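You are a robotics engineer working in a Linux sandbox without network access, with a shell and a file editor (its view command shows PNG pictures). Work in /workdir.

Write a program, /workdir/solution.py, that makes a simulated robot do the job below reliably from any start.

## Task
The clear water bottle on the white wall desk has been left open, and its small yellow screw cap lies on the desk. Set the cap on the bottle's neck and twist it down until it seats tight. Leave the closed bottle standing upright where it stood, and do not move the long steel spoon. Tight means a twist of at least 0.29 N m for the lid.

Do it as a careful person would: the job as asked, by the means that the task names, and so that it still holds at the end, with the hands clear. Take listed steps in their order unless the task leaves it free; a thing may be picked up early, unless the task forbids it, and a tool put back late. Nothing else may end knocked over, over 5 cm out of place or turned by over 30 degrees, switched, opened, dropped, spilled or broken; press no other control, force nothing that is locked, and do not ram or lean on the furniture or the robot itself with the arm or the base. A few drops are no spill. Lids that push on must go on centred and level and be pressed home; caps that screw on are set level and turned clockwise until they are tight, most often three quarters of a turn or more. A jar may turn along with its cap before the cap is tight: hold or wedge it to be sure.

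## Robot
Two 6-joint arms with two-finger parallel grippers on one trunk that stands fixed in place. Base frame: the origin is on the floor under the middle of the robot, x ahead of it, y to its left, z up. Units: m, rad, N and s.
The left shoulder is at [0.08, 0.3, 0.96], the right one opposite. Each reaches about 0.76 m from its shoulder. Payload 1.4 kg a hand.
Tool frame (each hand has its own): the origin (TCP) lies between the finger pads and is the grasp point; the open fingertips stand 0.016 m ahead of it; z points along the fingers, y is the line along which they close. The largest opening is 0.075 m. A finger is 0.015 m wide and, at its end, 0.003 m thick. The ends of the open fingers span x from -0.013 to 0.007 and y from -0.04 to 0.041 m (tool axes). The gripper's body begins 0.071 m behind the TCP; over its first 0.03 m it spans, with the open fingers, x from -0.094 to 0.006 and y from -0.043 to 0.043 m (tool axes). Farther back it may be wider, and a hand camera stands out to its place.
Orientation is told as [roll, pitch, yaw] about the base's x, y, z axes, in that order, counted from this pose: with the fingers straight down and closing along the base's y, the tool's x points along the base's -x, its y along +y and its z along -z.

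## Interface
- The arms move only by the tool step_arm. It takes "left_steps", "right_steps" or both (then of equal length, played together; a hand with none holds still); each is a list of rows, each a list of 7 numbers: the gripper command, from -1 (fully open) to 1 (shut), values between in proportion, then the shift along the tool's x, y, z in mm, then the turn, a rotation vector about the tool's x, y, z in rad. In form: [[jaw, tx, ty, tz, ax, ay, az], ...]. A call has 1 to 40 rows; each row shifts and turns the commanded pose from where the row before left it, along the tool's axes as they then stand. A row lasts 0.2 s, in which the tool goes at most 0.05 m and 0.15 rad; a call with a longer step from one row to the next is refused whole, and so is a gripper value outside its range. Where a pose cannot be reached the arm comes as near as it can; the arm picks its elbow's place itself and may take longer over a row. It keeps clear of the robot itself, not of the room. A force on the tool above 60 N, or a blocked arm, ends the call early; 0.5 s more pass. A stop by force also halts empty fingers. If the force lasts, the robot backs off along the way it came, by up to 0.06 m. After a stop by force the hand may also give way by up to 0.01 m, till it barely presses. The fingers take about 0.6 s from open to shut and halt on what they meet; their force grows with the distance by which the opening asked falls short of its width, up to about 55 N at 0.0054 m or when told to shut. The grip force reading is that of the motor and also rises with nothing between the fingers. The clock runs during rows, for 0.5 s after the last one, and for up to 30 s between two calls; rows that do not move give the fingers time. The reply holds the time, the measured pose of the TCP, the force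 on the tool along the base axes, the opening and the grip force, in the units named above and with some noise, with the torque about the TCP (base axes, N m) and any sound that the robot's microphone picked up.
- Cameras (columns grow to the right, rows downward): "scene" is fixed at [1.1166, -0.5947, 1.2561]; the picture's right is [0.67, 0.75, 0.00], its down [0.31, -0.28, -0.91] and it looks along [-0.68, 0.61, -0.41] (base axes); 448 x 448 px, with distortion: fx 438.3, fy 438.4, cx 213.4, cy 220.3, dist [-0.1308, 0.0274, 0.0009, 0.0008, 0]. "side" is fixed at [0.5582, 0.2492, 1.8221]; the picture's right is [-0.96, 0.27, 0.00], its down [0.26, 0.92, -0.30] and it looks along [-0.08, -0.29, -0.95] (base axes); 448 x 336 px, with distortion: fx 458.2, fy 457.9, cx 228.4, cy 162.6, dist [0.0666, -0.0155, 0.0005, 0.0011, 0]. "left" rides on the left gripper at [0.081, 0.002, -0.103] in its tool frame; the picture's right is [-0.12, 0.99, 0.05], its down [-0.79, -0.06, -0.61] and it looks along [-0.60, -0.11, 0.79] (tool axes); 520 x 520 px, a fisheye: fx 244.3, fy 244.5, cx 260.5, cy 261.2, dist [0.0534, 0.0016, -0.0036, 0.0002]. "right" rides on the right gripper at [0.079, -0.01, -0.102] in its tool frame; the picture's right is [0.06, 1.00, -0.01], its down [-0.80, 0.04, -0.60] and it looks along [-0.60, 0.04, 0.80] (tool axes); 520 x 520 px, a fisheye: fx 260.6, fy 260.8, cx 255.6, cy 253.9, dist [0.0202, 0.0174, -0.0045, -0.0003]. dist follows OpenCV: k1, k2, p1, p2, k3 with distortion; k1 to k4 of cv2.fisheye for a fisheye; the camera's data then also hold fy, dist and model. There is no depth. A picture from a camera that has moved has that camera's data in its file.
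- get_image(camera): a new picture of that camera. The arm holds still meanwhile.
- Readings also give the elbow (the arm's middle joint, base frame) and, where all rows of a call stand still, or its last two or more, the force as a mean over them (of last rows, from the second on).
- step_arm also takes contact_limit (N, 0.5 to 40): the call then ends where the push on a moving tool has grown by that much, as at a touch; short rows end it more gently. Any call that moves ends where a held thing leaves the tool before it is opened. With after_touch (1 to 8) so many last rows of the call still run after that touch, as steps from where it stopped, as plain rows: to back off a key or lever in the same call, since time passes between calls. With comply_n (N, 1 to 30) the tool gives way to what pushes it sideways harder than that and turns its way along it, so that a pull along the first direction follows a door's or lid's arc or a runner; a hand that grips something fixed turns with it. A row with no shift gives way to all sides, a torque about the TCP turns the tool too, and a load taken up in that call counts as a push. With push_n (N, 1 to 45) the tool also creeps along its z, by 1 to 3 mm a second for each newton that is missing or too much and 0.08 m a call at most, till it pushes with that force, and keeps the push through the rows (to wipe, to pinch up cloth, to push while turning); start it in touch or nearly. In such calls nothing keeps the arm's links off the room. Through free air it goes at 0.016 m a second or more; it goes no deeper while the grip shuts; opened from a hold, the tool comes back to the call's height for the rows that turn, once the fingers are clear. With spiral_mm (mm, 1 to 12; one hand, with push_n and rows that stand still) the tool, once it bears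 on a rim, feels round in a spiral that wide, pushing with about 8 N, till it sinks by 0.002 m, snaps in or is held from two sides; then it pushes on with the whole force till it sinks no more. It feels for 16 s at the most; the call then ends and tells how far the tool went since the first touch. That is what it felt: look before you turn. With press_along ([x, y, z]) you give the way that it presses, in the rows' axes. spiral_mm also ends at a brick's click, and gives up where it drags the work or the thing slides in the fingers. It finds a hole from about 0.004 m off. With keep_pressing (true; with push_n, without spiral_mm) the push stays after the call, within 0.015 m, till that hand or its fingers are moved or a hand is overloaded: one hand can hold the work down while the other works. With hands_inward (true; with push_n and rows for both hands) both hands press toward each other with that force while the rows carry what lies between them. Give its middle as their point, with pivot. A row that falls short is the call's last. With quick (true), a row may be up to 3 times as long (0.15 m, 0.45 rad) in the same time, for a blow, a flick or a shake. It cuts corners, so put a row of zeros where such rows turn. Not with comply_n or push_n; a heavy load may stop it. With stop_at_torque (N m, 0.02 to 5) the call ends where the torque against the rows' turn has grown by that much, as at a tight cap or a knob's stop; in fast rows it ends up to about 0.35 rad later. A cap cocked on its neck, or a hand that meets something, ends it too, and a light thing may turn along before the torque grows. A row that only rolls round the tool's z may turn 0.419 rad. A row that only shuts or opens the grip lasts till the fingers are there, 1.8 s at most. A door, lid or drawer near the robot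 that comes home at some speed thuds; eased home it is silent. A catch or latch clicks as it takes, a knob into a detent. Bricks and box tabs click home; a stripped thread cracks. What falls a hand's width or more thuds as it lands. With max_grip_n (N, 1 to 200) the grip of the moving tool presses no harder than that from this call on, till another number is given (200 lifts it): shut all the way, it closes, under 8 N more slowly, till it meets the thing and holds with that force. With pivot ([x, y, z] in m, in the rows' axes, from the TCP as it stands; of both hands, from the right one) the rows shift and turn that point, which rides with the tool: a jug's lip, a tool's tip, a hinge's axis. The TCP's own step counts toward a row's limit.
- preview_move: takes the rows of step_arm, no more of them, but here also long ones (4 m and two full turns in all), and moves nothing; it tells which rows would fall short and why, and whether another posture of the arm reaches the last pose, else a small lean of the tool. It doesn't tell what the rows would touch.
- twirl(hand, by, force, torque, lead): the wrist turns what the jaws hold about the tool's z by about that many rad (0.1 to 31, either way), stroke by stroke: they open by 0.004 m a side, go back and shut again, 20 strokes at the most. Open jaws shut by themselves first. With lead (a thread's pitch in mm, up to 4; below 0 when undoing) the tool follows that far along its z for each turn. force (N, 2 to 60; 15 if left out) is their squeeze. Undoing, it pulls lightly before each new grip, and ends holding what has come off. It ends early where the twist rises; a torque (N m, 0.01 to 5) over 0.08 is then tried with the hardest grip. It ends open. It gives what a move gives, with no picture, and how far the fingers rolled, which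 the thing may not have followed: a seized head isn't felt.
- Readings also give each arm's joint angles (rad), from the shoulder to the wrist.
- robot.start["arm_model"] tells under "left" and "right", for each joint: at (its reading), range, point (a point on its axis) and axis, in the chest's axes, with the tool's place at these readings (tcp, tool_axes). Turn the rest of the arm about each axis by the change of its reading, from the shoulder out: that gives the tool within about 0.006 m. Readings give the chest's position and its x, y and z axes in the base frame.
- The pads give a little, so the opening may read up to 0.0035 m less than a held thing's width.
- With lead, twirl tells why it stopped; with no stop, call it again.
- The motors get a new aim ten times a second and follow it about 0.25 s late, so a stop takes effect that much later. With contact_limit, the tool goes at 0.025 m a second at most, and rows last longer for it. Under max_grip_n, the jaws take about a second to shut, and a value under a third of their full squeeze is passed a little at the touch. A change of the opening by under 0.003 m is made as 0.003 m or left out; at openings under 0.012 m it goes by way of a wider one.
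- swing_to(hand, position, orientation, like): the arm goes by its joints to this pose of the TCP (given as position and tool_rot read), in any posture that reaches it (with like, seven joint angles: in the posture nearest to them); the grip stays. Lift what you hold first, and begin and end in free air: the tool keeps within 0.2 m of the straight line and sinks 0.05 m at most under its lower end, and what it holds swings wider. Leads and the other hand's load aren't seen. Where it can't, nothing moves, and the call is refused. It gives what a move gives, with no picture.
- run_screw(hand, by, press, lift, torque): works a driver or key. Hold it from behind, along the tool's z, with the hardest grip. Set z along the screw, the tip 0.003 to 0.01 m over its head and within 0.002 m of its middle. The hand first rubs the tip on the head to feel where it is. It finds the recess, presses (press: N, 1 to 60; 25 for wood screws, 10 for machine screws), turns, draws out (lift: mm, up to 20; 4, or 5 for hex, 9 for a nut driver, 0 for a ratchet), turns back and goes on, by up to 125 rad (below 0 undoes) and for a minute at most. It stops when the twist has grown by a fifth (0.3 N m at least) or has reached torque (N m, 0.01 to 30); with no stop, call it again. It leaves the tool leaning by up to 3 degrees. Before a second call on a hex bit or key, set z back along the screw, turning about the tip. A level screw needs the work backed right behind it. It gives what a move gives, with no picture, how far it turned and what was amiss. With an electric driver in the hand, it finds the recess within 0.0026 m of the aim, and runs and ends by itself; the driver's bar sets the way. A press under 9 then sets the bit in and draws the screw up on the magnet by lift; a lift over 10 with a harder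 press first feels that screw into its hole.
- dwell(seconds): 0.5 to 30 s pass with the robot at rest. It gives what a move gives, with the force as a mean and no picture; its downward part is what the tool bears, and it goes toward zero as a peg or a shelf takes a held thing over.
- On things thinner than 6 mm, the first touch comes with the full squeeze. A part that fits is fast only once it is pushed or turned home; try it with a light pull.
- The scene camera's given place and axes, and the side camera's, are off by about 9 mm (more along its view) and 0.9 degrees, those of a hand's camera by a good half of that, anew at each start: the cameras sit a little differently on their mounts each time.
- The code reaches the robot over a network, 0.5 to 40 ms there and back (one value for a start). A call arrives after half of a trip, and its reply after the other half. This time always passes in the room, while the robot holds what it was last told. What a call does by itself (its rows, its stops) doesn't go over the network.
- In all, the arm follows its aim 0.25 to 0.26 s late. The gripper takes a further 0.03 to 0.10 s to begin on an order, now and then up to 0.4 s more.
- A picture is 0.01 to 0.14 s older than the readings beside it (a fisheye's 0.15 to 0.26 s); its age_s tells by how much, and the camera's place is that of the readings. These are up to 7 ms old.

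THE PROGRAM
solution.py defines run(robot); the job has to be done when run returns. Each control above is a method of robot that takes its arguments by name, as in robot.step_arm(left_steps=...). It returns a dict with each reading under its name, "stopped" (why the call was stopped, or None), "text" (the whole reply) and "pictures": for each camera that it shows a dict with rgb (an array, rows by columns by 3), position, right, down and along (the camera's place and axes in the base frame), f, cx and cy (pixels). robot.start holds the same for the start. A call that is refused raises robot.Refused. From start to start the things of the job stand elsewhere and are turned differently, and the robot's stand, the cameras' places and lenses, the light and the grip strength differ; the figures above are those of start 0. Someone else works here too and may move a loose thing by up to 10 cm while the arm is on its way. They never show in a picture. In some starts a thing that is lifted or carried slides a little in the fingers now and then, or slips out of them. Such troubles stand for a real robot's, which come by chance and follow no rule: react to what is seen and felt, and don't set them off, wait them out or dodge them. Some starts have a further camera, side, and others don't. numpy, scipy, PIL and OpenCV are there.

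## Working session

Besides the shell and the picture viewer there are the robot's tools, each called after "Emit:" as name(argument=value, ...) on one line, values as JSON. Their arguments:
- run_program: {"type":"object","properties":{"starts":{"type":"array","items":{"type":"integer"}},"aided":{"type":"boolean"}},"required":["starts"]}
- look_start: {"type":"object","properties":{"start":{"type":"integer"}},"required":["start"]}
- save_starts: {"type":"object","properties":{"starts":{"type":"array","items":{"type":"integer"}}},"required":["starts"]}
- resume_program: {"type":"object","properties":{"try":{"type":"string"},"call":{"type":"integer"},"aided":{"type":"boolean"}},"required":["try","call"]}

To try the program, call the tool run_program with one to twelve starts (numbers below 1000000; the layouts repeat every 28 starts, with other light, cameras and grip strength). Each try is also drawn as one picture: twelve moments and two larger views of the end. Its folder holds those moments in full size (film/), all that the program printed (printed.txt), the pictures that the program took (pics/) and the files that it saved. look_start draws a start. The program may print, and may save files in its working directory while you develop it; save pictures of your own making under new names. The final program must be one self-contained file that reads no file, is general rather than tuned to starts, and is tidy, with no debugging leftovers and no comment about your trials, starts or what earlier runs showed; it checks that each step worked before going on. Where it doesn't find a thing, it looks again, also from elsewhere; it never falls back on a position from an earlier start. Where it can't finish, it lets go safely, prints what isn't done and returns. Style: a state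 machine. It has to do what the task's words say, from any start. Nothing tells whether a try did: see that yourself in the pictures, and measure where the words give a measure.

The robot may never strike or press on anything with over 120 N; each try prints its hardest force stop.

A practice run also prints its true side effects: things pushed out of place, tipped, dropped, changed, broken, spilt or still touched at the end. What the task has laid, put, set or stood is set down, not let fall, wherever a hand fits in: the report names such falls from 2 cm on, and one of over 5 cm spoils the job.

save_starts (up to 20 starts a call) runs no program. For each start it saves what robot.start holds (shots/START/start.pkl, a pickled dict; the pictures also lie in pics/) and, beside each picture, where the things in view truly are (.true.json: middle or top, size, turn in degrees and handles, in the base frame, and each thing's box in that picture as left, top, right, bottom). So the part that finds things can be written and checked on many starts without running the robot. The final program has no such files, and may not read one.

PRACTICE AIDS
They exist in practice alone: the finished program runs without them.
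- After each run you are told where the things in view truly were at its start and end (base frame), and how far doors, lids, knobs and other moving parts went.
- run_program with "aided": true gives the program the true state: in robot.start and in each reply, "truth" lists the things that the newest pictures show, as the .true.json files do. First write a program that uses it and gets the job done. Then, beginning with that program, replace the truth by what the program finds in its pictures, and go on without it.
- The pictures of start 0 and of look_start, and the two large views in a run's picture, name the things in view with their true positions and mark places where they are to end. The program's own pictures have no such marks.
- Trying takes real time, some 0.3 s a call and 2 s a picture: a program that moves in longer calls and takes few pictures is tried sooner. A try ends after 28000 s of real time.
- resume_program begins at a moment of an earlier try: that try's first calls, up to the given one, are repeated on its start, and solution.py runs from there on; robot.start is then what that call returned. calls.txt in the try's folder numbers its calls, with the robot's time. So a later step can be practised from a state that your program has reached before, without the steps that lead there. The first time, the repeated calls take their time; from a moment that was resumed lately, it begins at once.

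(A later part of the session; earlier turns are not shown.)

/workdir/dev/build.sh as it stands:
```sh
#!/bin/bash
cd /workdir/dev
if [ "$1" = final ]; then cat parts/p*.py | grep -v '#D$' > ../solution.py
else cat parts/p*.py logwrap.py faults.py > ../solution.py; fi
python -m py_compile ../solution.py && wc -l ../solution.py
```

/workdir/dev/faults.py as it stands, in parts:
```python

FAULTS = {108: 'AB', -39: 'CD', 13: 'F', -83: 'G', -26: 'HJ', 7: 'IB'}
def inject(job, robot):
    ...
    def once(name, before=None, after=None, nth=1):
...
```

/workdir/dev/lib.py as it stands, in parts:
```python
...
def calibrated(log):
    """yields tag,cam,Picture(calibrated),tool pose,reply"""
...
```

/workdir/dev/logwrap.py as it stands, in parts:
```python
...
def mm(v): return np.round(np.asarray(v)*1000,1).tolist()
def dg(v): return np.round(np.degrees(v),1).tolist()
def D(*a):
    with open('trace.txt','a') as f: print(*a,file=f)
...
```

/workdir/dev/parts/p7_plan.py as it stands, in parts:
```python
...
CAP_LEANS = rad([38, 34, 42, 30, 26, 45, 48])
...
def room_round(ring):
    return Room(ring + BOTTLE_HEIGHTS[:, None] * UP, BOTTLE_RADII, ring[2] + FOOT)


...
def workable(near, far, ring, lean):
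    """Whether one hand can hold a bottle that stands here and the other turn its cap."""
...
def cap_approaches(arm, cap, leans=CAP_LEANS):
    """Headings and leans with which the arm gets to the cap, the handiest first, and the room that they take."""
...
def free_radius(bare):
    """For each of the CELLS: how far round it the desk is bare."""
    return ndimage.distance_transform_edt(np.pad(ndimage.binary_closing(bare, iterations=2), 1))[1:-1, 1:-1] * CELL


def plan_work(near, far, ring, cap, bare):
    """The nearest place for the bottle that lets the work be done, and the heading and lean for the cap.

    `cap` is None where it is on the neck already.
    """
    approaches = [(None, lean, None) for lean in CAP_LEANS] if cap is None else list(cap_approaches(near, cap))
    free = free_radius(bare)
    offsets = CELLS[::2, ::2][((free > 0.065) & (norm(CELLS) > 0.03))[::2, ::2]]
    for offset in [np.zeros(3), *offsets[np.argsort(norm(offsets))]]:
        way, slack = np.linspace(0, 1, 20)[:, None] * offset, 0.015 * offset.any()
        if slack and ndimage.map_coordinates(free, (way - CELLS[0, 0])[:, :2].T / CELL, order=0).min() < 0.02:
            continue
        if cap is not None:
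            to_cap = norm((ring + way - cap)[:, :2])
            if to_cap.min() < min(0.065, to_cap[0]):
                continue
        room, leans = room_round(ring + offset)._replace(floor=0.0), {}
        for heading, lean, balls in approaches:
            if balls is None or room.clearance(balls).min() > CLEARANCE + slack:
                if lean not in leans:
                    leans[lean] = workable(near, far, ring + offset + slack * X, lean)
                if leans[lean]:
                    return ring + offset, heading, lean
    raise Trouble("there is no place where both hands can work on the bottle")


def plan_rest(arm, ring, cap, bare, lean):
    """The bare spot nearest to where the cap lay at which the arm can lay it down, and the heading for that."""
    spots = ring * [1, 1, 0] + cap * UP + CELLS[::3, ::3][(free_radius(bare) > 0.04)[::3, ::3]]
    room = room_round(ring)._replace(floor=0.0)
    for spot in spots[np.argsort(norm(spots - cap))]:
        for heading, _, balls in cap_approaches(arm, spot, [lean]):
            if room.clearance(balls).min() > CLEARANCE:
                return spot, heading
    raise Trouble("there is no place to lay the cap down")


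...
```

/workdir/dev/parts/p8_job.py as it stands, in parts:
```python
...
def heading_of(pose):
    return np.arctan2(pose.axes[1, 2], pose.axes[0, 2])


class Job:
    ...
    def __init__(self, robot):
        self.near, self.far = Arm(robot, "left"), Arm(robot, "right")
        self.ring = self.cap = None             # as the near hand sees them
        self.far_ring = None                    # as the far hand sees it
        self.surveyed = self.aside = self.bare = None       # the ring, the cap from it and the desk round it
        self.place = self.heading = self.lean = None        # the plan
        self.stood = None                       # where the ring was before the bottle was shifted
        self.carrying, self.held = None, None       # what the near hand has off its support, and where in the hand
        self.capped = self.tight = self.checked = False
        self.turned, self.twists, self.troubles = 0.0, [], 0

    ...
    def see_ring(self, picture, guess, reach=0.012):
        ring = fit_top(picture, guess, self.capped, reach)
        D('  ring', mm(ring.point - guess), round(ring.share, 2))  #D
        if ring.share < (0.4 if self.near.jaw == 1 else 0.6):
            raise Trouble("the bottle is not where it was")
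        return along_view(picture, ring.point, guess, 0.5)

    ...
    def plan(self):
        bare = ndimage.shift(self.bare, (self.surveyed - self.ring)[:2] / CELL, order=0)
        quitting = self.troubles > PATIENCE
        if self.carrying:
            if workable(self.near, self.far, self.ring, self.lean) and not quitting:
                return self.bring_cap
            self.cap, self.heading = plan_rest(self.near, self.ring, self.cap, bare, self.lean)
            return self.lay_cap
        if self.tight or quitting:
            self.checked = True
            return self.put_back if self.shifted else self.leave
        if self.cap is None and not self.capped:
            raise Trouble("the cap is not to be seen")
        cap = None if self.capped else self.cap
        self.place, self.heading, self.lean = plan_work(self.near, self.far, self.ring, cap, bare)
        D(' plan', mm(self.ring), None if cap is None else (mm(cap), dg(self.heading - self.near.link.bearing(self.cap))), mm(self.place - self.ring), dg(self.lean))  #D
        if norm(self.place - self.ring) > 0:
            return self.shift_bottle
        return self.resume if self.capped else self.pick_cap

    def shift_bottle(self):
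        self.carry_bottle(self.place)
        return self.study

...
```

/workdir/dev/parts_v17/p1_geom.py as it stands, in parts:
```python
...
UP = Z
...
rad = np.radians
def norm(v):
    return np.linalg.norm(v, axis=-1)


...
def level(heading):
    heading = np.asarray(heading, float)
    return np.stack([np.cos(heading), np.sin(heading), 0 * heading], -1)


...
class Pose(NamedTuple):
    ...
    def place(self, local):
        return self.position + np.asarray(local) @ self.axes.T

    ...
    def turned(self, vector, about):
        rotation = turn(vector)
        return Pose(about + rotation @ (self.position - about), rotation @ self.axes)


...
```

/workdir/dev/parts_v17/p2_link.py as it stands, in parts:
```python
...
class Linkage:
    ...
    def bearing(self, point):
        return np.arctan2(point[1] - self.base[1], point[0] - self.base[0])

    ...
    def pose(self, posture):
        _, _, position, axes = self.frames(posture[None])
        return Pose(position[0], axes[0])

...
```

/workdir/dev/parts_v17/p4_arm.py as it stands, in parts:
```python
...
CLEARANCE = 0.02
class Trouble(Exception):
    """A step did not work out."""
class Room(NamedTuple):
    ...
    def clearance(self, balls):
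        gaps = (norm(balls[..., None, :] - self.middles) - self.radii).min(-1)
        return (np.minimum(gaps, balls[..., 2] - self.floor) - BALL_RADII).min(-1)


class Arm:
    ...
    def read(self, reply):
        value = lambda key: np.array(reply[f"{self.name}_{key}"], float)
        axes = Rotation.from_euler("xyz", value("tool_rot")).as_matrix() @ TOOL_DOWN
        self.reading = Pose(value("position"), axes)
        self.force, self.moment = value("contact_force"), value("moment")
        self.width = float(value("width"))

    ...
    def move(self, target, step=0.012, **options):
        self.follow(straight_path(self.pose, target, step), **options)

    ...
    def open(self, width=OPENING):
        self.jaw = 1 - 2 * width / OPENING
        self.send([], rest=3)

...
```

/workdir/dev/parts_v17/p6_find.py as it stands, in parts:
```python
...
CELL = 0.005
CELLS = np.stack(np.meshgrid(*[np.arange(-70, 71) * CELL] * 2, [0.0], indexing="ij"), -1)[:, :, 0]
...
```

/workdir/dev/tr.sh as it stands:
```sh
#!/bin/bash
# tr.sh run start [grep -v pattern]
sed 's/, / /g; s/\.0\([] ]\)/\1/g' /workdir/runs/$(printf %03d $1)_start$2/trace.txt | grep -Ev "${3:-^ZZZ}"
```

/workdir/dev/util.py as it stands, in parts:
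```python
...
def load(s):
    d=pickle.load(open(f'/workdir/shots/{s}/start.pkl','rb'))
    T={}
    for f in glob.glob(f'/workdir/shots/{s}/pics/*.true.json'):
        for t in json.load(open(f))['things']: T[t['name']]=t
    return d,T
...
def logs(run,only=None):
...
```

```bash
cd /workdir/dev && python - <<'E'
p='parts/p7_plan.py'; s=open(p).read()
old=s[s.index('def plan_work'):s.index('def plan_rest')]
new='''def plan_work(near, far, ring, cap, bare):
    """The nearest place for the bottle that lets the work be done, and the heading and lean for the cap."""
    approaches, free = list(cap_approaches(near, cap)), free_radius(bare)
    offsets = CELLS[::2, ::2][((free > 0.065) & (norm(CELLS) > 0.03))[::2, ::2]]
    for offset in [np.zeros(3), *offsets[np.argsort(norm(offsets))]]:
        way, slack = np.linspace(0, 1, 20)[:, None] * offset, 0.015 * offset.any()
        if slack and ndimage.map_coordinates(free, (way - CELLS[0, 0])[:, :2].T / CELL, order=0).min() < 0.02:
            continue
        to_cap = norm((ring + way - cap)[:, :2])
        if to_cap.min() < min(0.065, to_cap[0]):
            continue
        room, leans = room_round(ring + offset)._replace(floor=0.0), {}
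        for heading, lean, balls in approaches:
            if room.clearance(balls).min() > CLEARANCE + slack:
                if lean not in leans:
                    leans[lean] = workable(near, far, ring + offset + slack * X, lean)
                if leans[lean]:
                    return ring + offset, heading, lean
    raise Trouble("there is no place where both hands can work on the bottle")


'''
s=s.replace(old,new); open(p,'w').write(s)
p='parts/p8_job.py'; s=open(p).read()
old=s[s.index('        if self.tight or quitting:'):s.index('    def shift_bottle')]
new='''        loose = self.capped and not self.tight      # then the bottle cannot be carried by its top
        if self.tight or quitting:
            self.checked = True
            return self.put_back if self.shifted and not loose else self.leave
        if loose:
            self.lean = max([self.lean, *CAP_LEANS], key=lambda lean: workable(self.near, self.far, self.ring, lean))
            return self.resume
        if self.cap is None:
            raise Trouble("the cap is not to be seen")
        self.place, self.heading, self.lean = plan_work(self.near, self.far, self.ring, self.cap, bare)
        D(' plan', mm(self.ring), mm(self.cap), dg(self.heading - self.near.link.bearing(self.cap)), mm(self.place - self.ring), dg(self.lean))  #D
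        return self.shift_bottle if norm(self.place - self.ring) > 0 else self.pick_cap

'''
s=s.replace(old,new)
s=s.replace('''        self.place = self.heading = self.lean = None        # the plan
''','''        self.place, self.heading, self.lean = None, None, CAP_LEANS[0]      # the plan
''')
s=s.replace("if ring.share < (0.4 if self.near.jaw == 1 else 0.6):","if ring.share < (0.4 if self.near.jaw == 1 or self.capped else 0.6) or norm(ring.point - guess) > 2 * reach:")
open(p,'w').write(s)
E
python - <<'E'
import sys; sys.path.insert(0,'/workdir/dev')
from util import *
print({s:round(load(s)[1]['water bottle']['yaw']) for s in range(28)})
E
grep -h '^  ring' ../runs/01[4-8]*/trace.txt | python -c "
import sys,re,numpy as np
v=[(np.linalg.norm(eval(l[7:l.index(']')+1])),l.strip()) for l in sys.stdin]
for x in sorted(v)[::-1][:12]: print(round(x[0],1),x[1])
print(len(v))"
```

```text
{0: 108, 1: 70, 2: -39, 3: -153, 4: -68, 5: 64, 6: -4, 7: -77, 8: -156, 9: 87, 10: 120, 11: 13, 12: 65, 13: -72, 14: 11, 15: -147, 16: 7, 17: -83, 18: -139, 19: 135, 20: 100, 21: -26, 22: 29, 23: 29, 24: -40, 25: 101, 26: -24, 27: -51}
19.2 ring [-14.3, 4.8, 11.8] 0.99
13.8 ring [13.5, -1.9, 2.2] 0.97
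10.5 ring [-10.2, 2.3, 0.4] 1.0
9.9 ring [9.1, -0.4, -3.9] 0.78
9.6 ring [8.6, -2.5, -3.4] 0.66
8.5 ring [1.8, -8.3, -0.6] 0.84
8.5 ring [7.3, -4.3, -0.3] 0.82
8.0 ring [-4.7, 0.4, 6.4] 1.0
7.6 ring [-5.0, 4.7, 3.3] 1.0
7.5 ring [6.8, -1.5, -2.8] 0.75
7.3 ring [6.3, -1.6, -3.4] 0.74
7.2 ring [6.8, 0.5, -2.2] 0.75
443
```

```bash
cd /workdir/dev && python - <<'E'
s=open('faults.py').read()
s=s.replace("FAULTS = {108: 'AB', -39: 'CD', 13: 'F', -83: 'G', -26: 'HJ', 7: 'IB'}","FAULTS = {108: 'K', -39: 'KK', 13: 'KKK', -26: 'HJ', 135: 'H'}")
s+='''    if 'K' in faults:
        def fk():
            arm = job.near; p = arm.pose.place(job.held); a = rad(3 + 5 * faults.count('K'))
            arm.move(arm.pose.turned(-a * level(heading_of(arm.pose) + np.pi / 2), p))
        once('seat_cap', fk)
'''
open('faults.py','w').write(s)
E
./build.sh
```

```text
1491 ../solution.py
```

Emit:
run_program(starts=[189,187,168,170,179], aided=true)

```text
start 189: the program ran to its end; ended at 423 s after 275 calls; force stops 0; side effects: none; picture: runs/021_start189/film.png
truly, at the start (base frame, m): water bottle middle [0.404, 0.036, 0.847], turned -26.0 degrees; long spoon middle [0.69, -0.154, 0.742], turned 30.0 degrees; lid middle [0.562, 0.0, 0.747], turned -50.0 degrees
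truly, at the end (base frame, m): water bottle middle [0.401, 0.037, 0.847], turned -28.0 degrees; long spoon middle [0.69, -0.154, 0.742], turned 30.0 degrees; lid middle [0.401, 0.037, 0.95], turned 61.0 degrees
truly, parts that move: cardboard box left flap turns from -90 (shut) to 60 (open) degrees: 17.8 at the start, 17.8 to 17.8 on the way, 17.8 at the end; hamper lid turns from 0 (shut) to 60 (open) degrees: -0 at the start, -0 to -0 on the way, -0 at the end
faults: HJ
Trouble: injected
Trouble: injected
Done: the bottle is closed tight where it stood.

start 187: the program ran to its end; ended at 466 s after 193 calls; force stops 0; side effects: none; picture: runs/021_start187/film.png
truly, at the start (base frame, m): water bottle middle [0.509, 0.021, 0.844], turned 135.0 degrees; long spoon middle [0.711, -0.161, 0.739], turned 28.0 degrees; lid middle [0.589, -0.003, 0.744], turned -52.0 degrees; earthenware pot middle [0.817, -0.3, 0.775], turned -64.0 degrees
truly, at the end (base frame, m): water bottle middle [0.488, 0.153, 0.844], turned 133.0 degrees; long spoon middle [0.711, -0.161, 0.739], turned 28.0 degrees; lid middle [0.488, 0.153, 0.95], turned -66.0 degrees
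truly, parts that move: cardboard box left flap turns from -90 (shut) to 60 (open) degrees: 29.6 at the start, 29.6 to 29.6 on the way, 29.6 at the end; hamper lid turns from 0 (shut) to 60 (open) degrees: -0 at the start, -0 to -0 on the way, -0 at the end
faults: H
Trouble: injected
Trouble: the left arm cannot reach [0.36 0.4  1.08]
Trouble: the bottle is not where it was
Trouble: the left arm cannot reach [0.4  0.4  1.08]
Trouble: the bottle is not where it was
Trouble: the bottle is not where it was
Trouble: the left arm cannot reach [0.37 0.4  1.08]
Not done: the cap is not tight; the bottle is not back where it stood

start 168: the program ran to its end; ended at 304 s after 247 calls; force stops 0; side effects: none; picture: runs/021_start168/film.png
truly, at the start (base frame, m): water bottle middle [0.511, 0.193, 0.843], turned 108.0 degrees; long spoon middle [0.779, -0.141, 0.739], turned 29.0 degrees; lid middle [0.656, 0.016, 0.743], turned -51.0 degrees
truly, at the end (base frame, m): water bottle middle [0.511, 0.193, 0.843], turned 109.0 degrees; long spoon middle [0.779, -0.141, 0.739], turned 29.0 degrees; lid middle [0.511, 0.193, 0.947], turned -1.0 degrees
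truly, parts that move: cardboard box left flap turns from -90 (shut) to 60 (open) degrees: 34.9 at the start, 34.9 to 34.9 on the way, 34.9 at the end; hamper lid turns from 0 (shut) to 60 (open) degrees: -0 at the start, -0 to -0 on the way, -0 at the end
faults: K
Done: the bottle is closed tight where it stood.

start 170: the program ran to its end; ended at 308 s after 250 calls; force stops 0; side effects: none; picture: runs/021_start170/film.png
truly, at the start (base frame, m): water bottle middle [0.525, 0.261, 0.841], turned -39.0 degrees; long spoon middle [0.771, -0.002, 0.737], turned 38.0 degrees; lid middle [0.623, 0.132, 0.741], turned -42.0 degrees
truly, at the end (base frame, m): water bottle middle [0.532, 0.264, 0.841], turned -37.0 degrees; long spoon middle [0.771, -0.002, 0.737], turned 38.0 degrees; lid middle [0.532, 0.264, 0.945], turned 2.0 degrees
truly, parts that move: cardboard box left flap turns from -90 (shut) to 60 (open) degrees: 35.6 at the start, 35.6 to 35.6 on the way, 35.6 at the end; hamper lid turns from 0 (shut) to 60 (open) degrees: -0 at the start, -0 to -0 on the way, -0 at the end
faults: KK
Done: the bottle is closed tight where it stood.

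start 179: the program ran to its end; ended at 662 s after 531 calls; force stops 0; side effects: none; picture: runs/021_start179/film.png
truly, at the start (base frame, m): water bottle middle [0.462, 0.267, 0.838], turned 13.0 degrees; long spoon middle [0.763, -0.031, 0.734], turned 35.0 degrees; lid middle [0.622, 0.111, 0.738], turned -45.0 degrees
truly, at the end (base frame, m): water bottle middle [0.457, 0.272, 0.838], turned 13.0 degrees; long spoon middle [0.763, -0.031, 0.734], turned 35.0 degrees; lid middle [0.457, 0.272, 0.942], turned 29.0 degrees
truly, parts that move: hamper lid turns from 0 (shut) to 60 (open) degrees: -0 at the start, -0 to -0 on the way, -0 at the end; cardboard box left flap turns from -90 (shut) to 60 (open) degrees: 13.1 at the start, 13.1 to 13.1 on the way, 13.1 at the end
faults: KKK
Trouble: the cap does not go onto the neck
Done: the bottle is closed tight where it stood.
```

```bash
cd /workdir && dev/tr.sh 21 187 'nudge|shares|in hand' | cut -c1-150 | sed -n '1,140p'; python dev/sm.py 21
```

```text
rise
survey
 sight left 1 [503.6 44 913.3] 0.65 False None
 sight right 1 [518.6 26.8 951.3] 0.63 False [78.6 -28.3 -192.8]
study
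  bottle [3.4 -8 4.9] 0.68 [4 -2.8] False T: b[509 21 844] t0 y135 | lid[80 -24 -192.5] t0 y-52.0
plan
 plan [514.4 30.8 925.5] [593.1 2.5 732.7] 36 [-10 120 0] 42.0
shift_bottle
carry [-10 120 0] 32.0
  ring [-0.1 1.3 3.6] 0.89
  ring [-0.3 0.8 1] 1.0
  ring [-0 -0.4 -0.6] 0.99
  ring [-0.2 -0.2 1.2] 0.97
  miss [-0.4 -0.9 -0.6]
  width 0.0266
  ring [7.5 -3.7 -3.7] 0.81
  short 11.8 3.4 [-5.5 1.8 3.7] [1 2 0.1] T: b[497 28 848] t2 y135 | lid[92 -31 -196.5] t0 y-52.0
  short 0.9 5.2 [-3.6 -0.1 14.9] [0.2 0.8 0] T: b[500 25 860] t1 y135 | lid[89 -28 -208.5] t0 y-52.0
  ring [3.3 -2.3 -1.9] 0.75
  lifted T: b[500 25 860] t1 y135 | lid[89 -28 -208.5] t0 y-52.0
  short 0.4 5.2 [-0.5 0.4 15.5] [0.1 0.1 -0.1] T: b[492 150 866] t1 y135 | lid[97 -153 -214.5] t0 y-52.0
  ring [1.1 -0.6 -0.8] 0.81
  lifted T: b[492 150 866] t1 y135 | lid[97 -153 -214.5] t0 y-52.0
  down [-4.4 1.6 -7] [1.6 0.7 2.7] T: b[486 152 844] t1 y135 | lid[103 -155 -192.5] t0 y-52.0
study
  bottle [-10.1 6 1.1] 0.63 [1.5 0.4] False T: b[486 153 844] t0 y135 | lid[103 -156 -192.5] t0 y-52.0
plan
 plan [492.9 159.1 925.2] [596.1 0.4 731.3] 0 [0 0 0] 38.0
pick_cap
  cap [1.6 3.1 0.9] 1 [-0.9 0.1]
  cap [-3.9 1.1 4.3] 0.99 [-1.4 -0.5]
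  cap [-1.5 -0.1 1.1] 1 [-1.4 -0.8]
  cap [-1.7 0 1.3] 1 [-1.7 -0.5]
  miss [0.6 -0.7 -0.3]
  width 0.0306
  held [1.4 0.2 -1.3] T: b[486 153 844] t0 y135 | lid[47 -123 -122.5] t0 y-52.0
bring_cap
  ring [-0.9 -2.8 -0.4] 0.99
  bottle [-10.8 4.1 30.8] 0.47 [-1.8 -3.9] False T: b[486 153 844] t0 y135 | lid[-22 21 82.5] t4 y-64.0
  gauge [0.5 -0.2 35.3] T: b[486 153 844] t0 y135 | lid[0 0 35.5] t4 y-64.0
seat_cap
  gauge [0.6 -0.3 35.1] T: b[486 153 844] t0 y135 | lid[0 0 35.5] t4 y-64.0
  gauge [0.2 -0.1 23.2] T: b[486 153 844] t0 y135 | lid[-1 0 23.5] t2 y-63.0
  gauge [0.2 -0.3 13.1] T: b[486 153 844] t1 y135 | lid[-1 -1 14.5] t1 y-64.0
hold_bottle
  body [-4.9 -0.2 0.7] 0.72 [0.3 -0.3]
  body [-2.6 4.6 0.2] 0.69 [-0.4 0.3]
  body [-1.8 -0.8 -0.5] 0.49 [0 0]
  body [-3.1 0.5 -1.7] 0.47 [0.4 -0.3]
  miss [1.3 0.2 -0.5]
  width 0.0605 T: b[486 152 844] t1 y133 | lid[-2 -1 14.5] t1 y-66.0
TROUBLE injected T: b[486 152 844] t1 y133 | lid[-2 -1 14.5] t1 y-66.0
recover
survey
 sight left 0 [492.3 146.9 925] 0.57 False None
 sight left 1 [492.6 167.5 940.7] 0.6 True None
TROUBLE the left arm cannot reach [0.36 0.4  1.08] T: b[488 153 844] t0 y133 | lid[0 0 13.5] t0 y-66.0
recover
survey
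 sight left 0 [486.9 157.5 931.1] 0.65 True None
 sight left 1 [491.3 167.3 946] 0.52 True None
 sight left 2 [491.4 130.5 931.2] 0.52 False None
study
  bottle [-0.2 -7.6 -14.3] 0.61 [-0.7 0.2] True T: b[488 153 844] t0 y133 | lid[0 0 13.5] t0 y-66.0
plan
resume
  bottle [63.2 67.3 15] 0.18 [3.7 -8.8] False T: b[488 153 844] t0 y133 | lid[0 0 13.5] t0 y-66.0
TROUBLE the bottle is not where it was T: b[488 153 844] t0 y133 | lid[0 0 13.5] t0 y-66.0
recover
survey
 sight left 0 [490.5 146.6 923.1] 0.58 False None
 sight left 1 [492.4 166.9 935.7] 0.57 True None
TROUBLE the left arm cannot reach [0.4  0.4  1.08] T: b[488 153 844] t0 y133 | lid[0 0 13.5] t0 y-66.0
recover
survey
 sight left 0 [489.6 152.3 923.2] 0.66 False None
 sight left 1 [489.3 168.2 944] 0.63 True None
study
  bottle [0.2 -8.4 -14.2] 0.61 [0 -0.3] True T: b[488 153 844] t0 y133 | lid[0 0 13.5] t0 y-66.0
plan
resume
  bottle [52.7 57.8 27.8] 0.1 [7.4 -1.7] False T: b[488 153 844] t0 y133 | lid[0 0 13.5] t0 y-66.0
TROUBLE the bottle is not where it was T: b[488 153 844] t0 y133 | lid[0 0 13.5] t0 y-66.0
recover
survey
 sight left 0 [490.2 150.7 923.6] 0.6 False None
 sight left 1 [493.7 167.3 938.4] 0.58 True None
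 sight left 2 [491.7 124.4 927.7] 0.5 False None
study
  bottle [-4.4 -7.9 -8.3] 0.52 [-0 0.2] True T: b[488 153 844] t0 y133 | lid[0 0 13.5] t0 y-66.0
plan
resume
  bottle [-9.5 -4 20.5] 0.25 [-0.9 -1.6] True T: b[488 153 844] t0 y133 | lid[0 0 13.5] t0 y-66.0
TROUBLE the bottle is not where it was T: b[488 153 844] t0 y133 | lid[0 0 13.5] t0 y-66.0
recover
survey
 sight left 0 [488.6 147.2 924.9] 0.6 False None
 sight left 1 [491.8 167.3 936.4] 0.63 True None
TROUBLE the left arm cannot reach [0.37 0.4  1.08] T: b[488 153 844] t0 y133 | lid[0 0 13.5] t0 y-66.0
recover
survey
 sight left 0 [491.1 153.9 921.8] 0.67 False None
 sight left 1 [488 167.4 945.6] 0.51 True None
 sight left 2 [489.2 130.7 930.6] 0.54 False None
study
  bottle [0.6 -7.2 -15] 0.63 [-0.4 0.1] True T: b[488 153 844] t0 y133 | lid[0 0 13.5] t0 y-66.0
plan
leave
021_start168 gauges 4 rel 295.0 hand 297.5 last [20, 26, 58, 49, 69] tilt 1.0 min share 0.73 bottle 0.66 cap/ring 0.89 body 0.56
021_start170 gauges 7 rel 295.0 hand 307.2 last [24, 62, 42, 58, 67] tilt 5.0 min share 0.6 bottle 0.56 cap/ring 0.95 body 0.46
021_start179 gauges 46 rel 271.0 hand 275.6 last [21, 20, 18, 21, 66] tilt 5.0 min share 0.41 bottle 0.41 cap/ring 0.66 body 0.5 seat_cap:the cap does not go onto the neck T: b[465
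021_start187 gauges 4 rel 0.0 hand None last [] tilt 2.0 min share 0.77 bottle 0.1 cap/ring 0.75 body 0.47 hold_bottle:injected T: b[486.0, 152.0, 844.0] t1 y133 survey:the left arm cannot reach [0.36 0.4  1.08] resume:the bottle is not where it was T: b[488.0, survey:the left arm cannot reach [0.4  0.4  1.08] resume:the bottle is not where it was T: b[488.0, resume:the bottle is not where it was T: b[488.0, survey:the left arm cannot reach [0.37 0.4  1.08]
021_start189 gauges 4 rel 270.0 hand 266.6 last [50, 51, 51, 62, 81] tilt 2.0 min share 0.75 bottle 0.5 cap/ring 0.79 body 0.46 hold_bottle:injected T: b[402.0, 37.0, 847.0] t1 y-26. let_go:injected T: b[403.0, 37.0, 847.0] t1 y-28.
```

```bash
cd /workdir/dev && cat v4.py && python v4.py 21 1 187:survey:right:0,187:bring_cap:right:0,187:resume:right:0,187:resume:right:2,187:survey:left:0,187:study:left:2
```

```text
from lib import *
import sys
# v4.py run start tag cam idxlist zoom
run=int(sys.argv[1]); ims=[];lab=[]
k=float(sys.argv[2])
for spec in sys.argv[3:]:
    s,tagw,cam,idx=spec.split(':'); L=[x for x in calibrated(logs(run,int(s))[int(s)]) if x[0]==tagw and x[1]==cam]
    for i in (range(len(L)) if idx=='all' else map(int,idx.split(','))):
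        tag,c,P,T,rep=L[i]
        if T is None or k==1: im=big(P,1); im=im if T is None else np.ascontiguousarray(im[::-1,::-1])
        else:
            far=tagw=='seat_cap' and abs(T.axes[2,2])<0.5
            im=crop(big(P,k*(1.5 if far else 1)),P.project(T.place([0.0,0,0.125 if far else 0.016]))*k*(1.5 if far else 1),380,380)
        ims.append(im); lab.append(f'{s} {tag} {c[0]}{i}')
mont(ims,min(4,len(ims)),'/workdir/m1.png',labels=lab)Traceback (most recent call last):
  File "/workdir/dev/v4.py", line 7, in <module>
    s,tagw,cam,idx=spec.split(':'); L=[x for x in calibrated(logs(run,int(s))[int(s)]) if x[0]==tagw and x[1]==cam]
    ^^^^^^^^^^^^^^
ValueError: too many values to unpack (expected 4)
```

View /workdir/dev/m1.png

```text
The path /workdir/dev/m1.png does not exist. Please provide a valid path.
```

```bash
cd /workdir/dev && python v4.py 21 1 187:survey:right:0,3 187:bring_cap:right:0 187:resume:right:0,2 187:survey:left:0,3 187:study:left:2
```

```text
(no output)
```

View /workdir/m1.png

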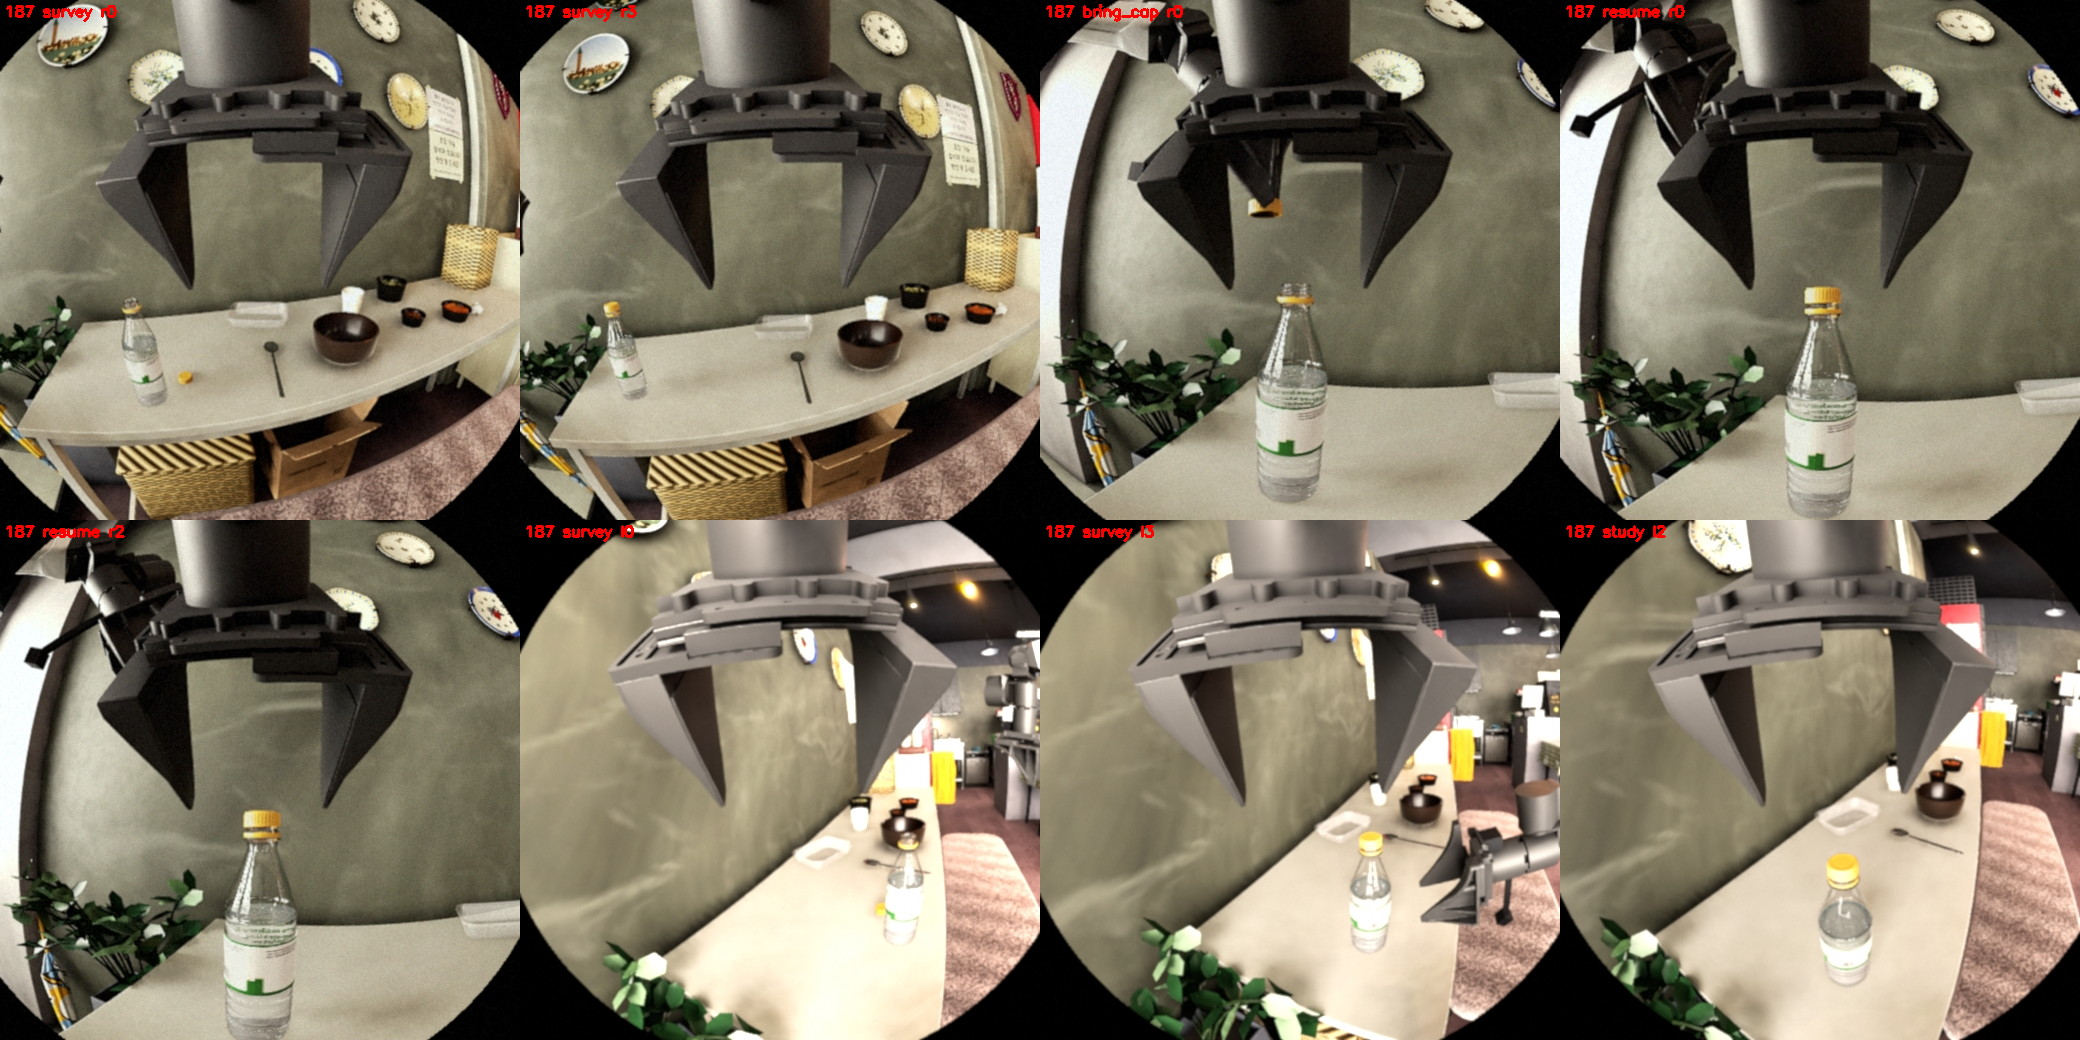

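```bash
cd /workdir/dev && nproc && free -g | head -2 && df -h /workdir | tail -1 && du -sh ../runs && cat > mkset.py <<'E'
# builds a dataset of bottle pictures: (run,start,tag,cam,idx, picture dict calibrated, true ring, true lid)
from lib import *
import sys
from multiprocessing import Pool
def one(a):
    run,s=a
    out=f'/workdir/dev/set/{run}_{s}.pkl'
    if os.path.exists(out): return
    try: log=logs(run,s)[s]
    except Exception as e: return
    T={t['name']:t for t in log[0].get('truth',[])}
    items=[];cnt={}
    for tag,c,P,tool,rep in calibrated(log):
        T.update({t['name']:t for t in rep.get('truth',[])})
        i=cnt[tag,c]=cnt.get((tag,c),-1)+1
        far=tool is not None and abs(tool.axes[2,2])<0.62
        if tag in('survey','study','leave','resume') or (tag=='bring_cap' and far and i==0):
            if 'water bottle' not in T: continue
            p=dict(rep['pictures'][c]); p['position']=P.position.copy()
            items.append((run,s,tag,c,i,p,np.array(T['water bottle']['centre'])+0.092*UP,np.array(T['lid']['centre']) if 'lid' in T else None))
    pickle.dump(items,open(out,'wb'))
os.makedirs('/workdir/dev/set',exist_ok=True)
jobs=[(int(d.split('/')[-1][:3]),int(d.split('_start')[1].split('_')[0])) for d in glob.glob('/workdir/runs/0*_start*') if int(d.split('/')[-1][:3])>=14]
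with Pool(4) as p: p.map(one,jobs,1)
E
time python mkset.py; ls set | wc -l; du -sh set
```

```text
2
               total        used        free      shared  buff/cache   available
Mem:               3           0           3           0           0           3
/dev/vda        252G  5.1G   77G   7% /
3.4G	../runs
44
456M	set
real	0m22.707s
user	0m38.056s
sys	0m5.752s
```

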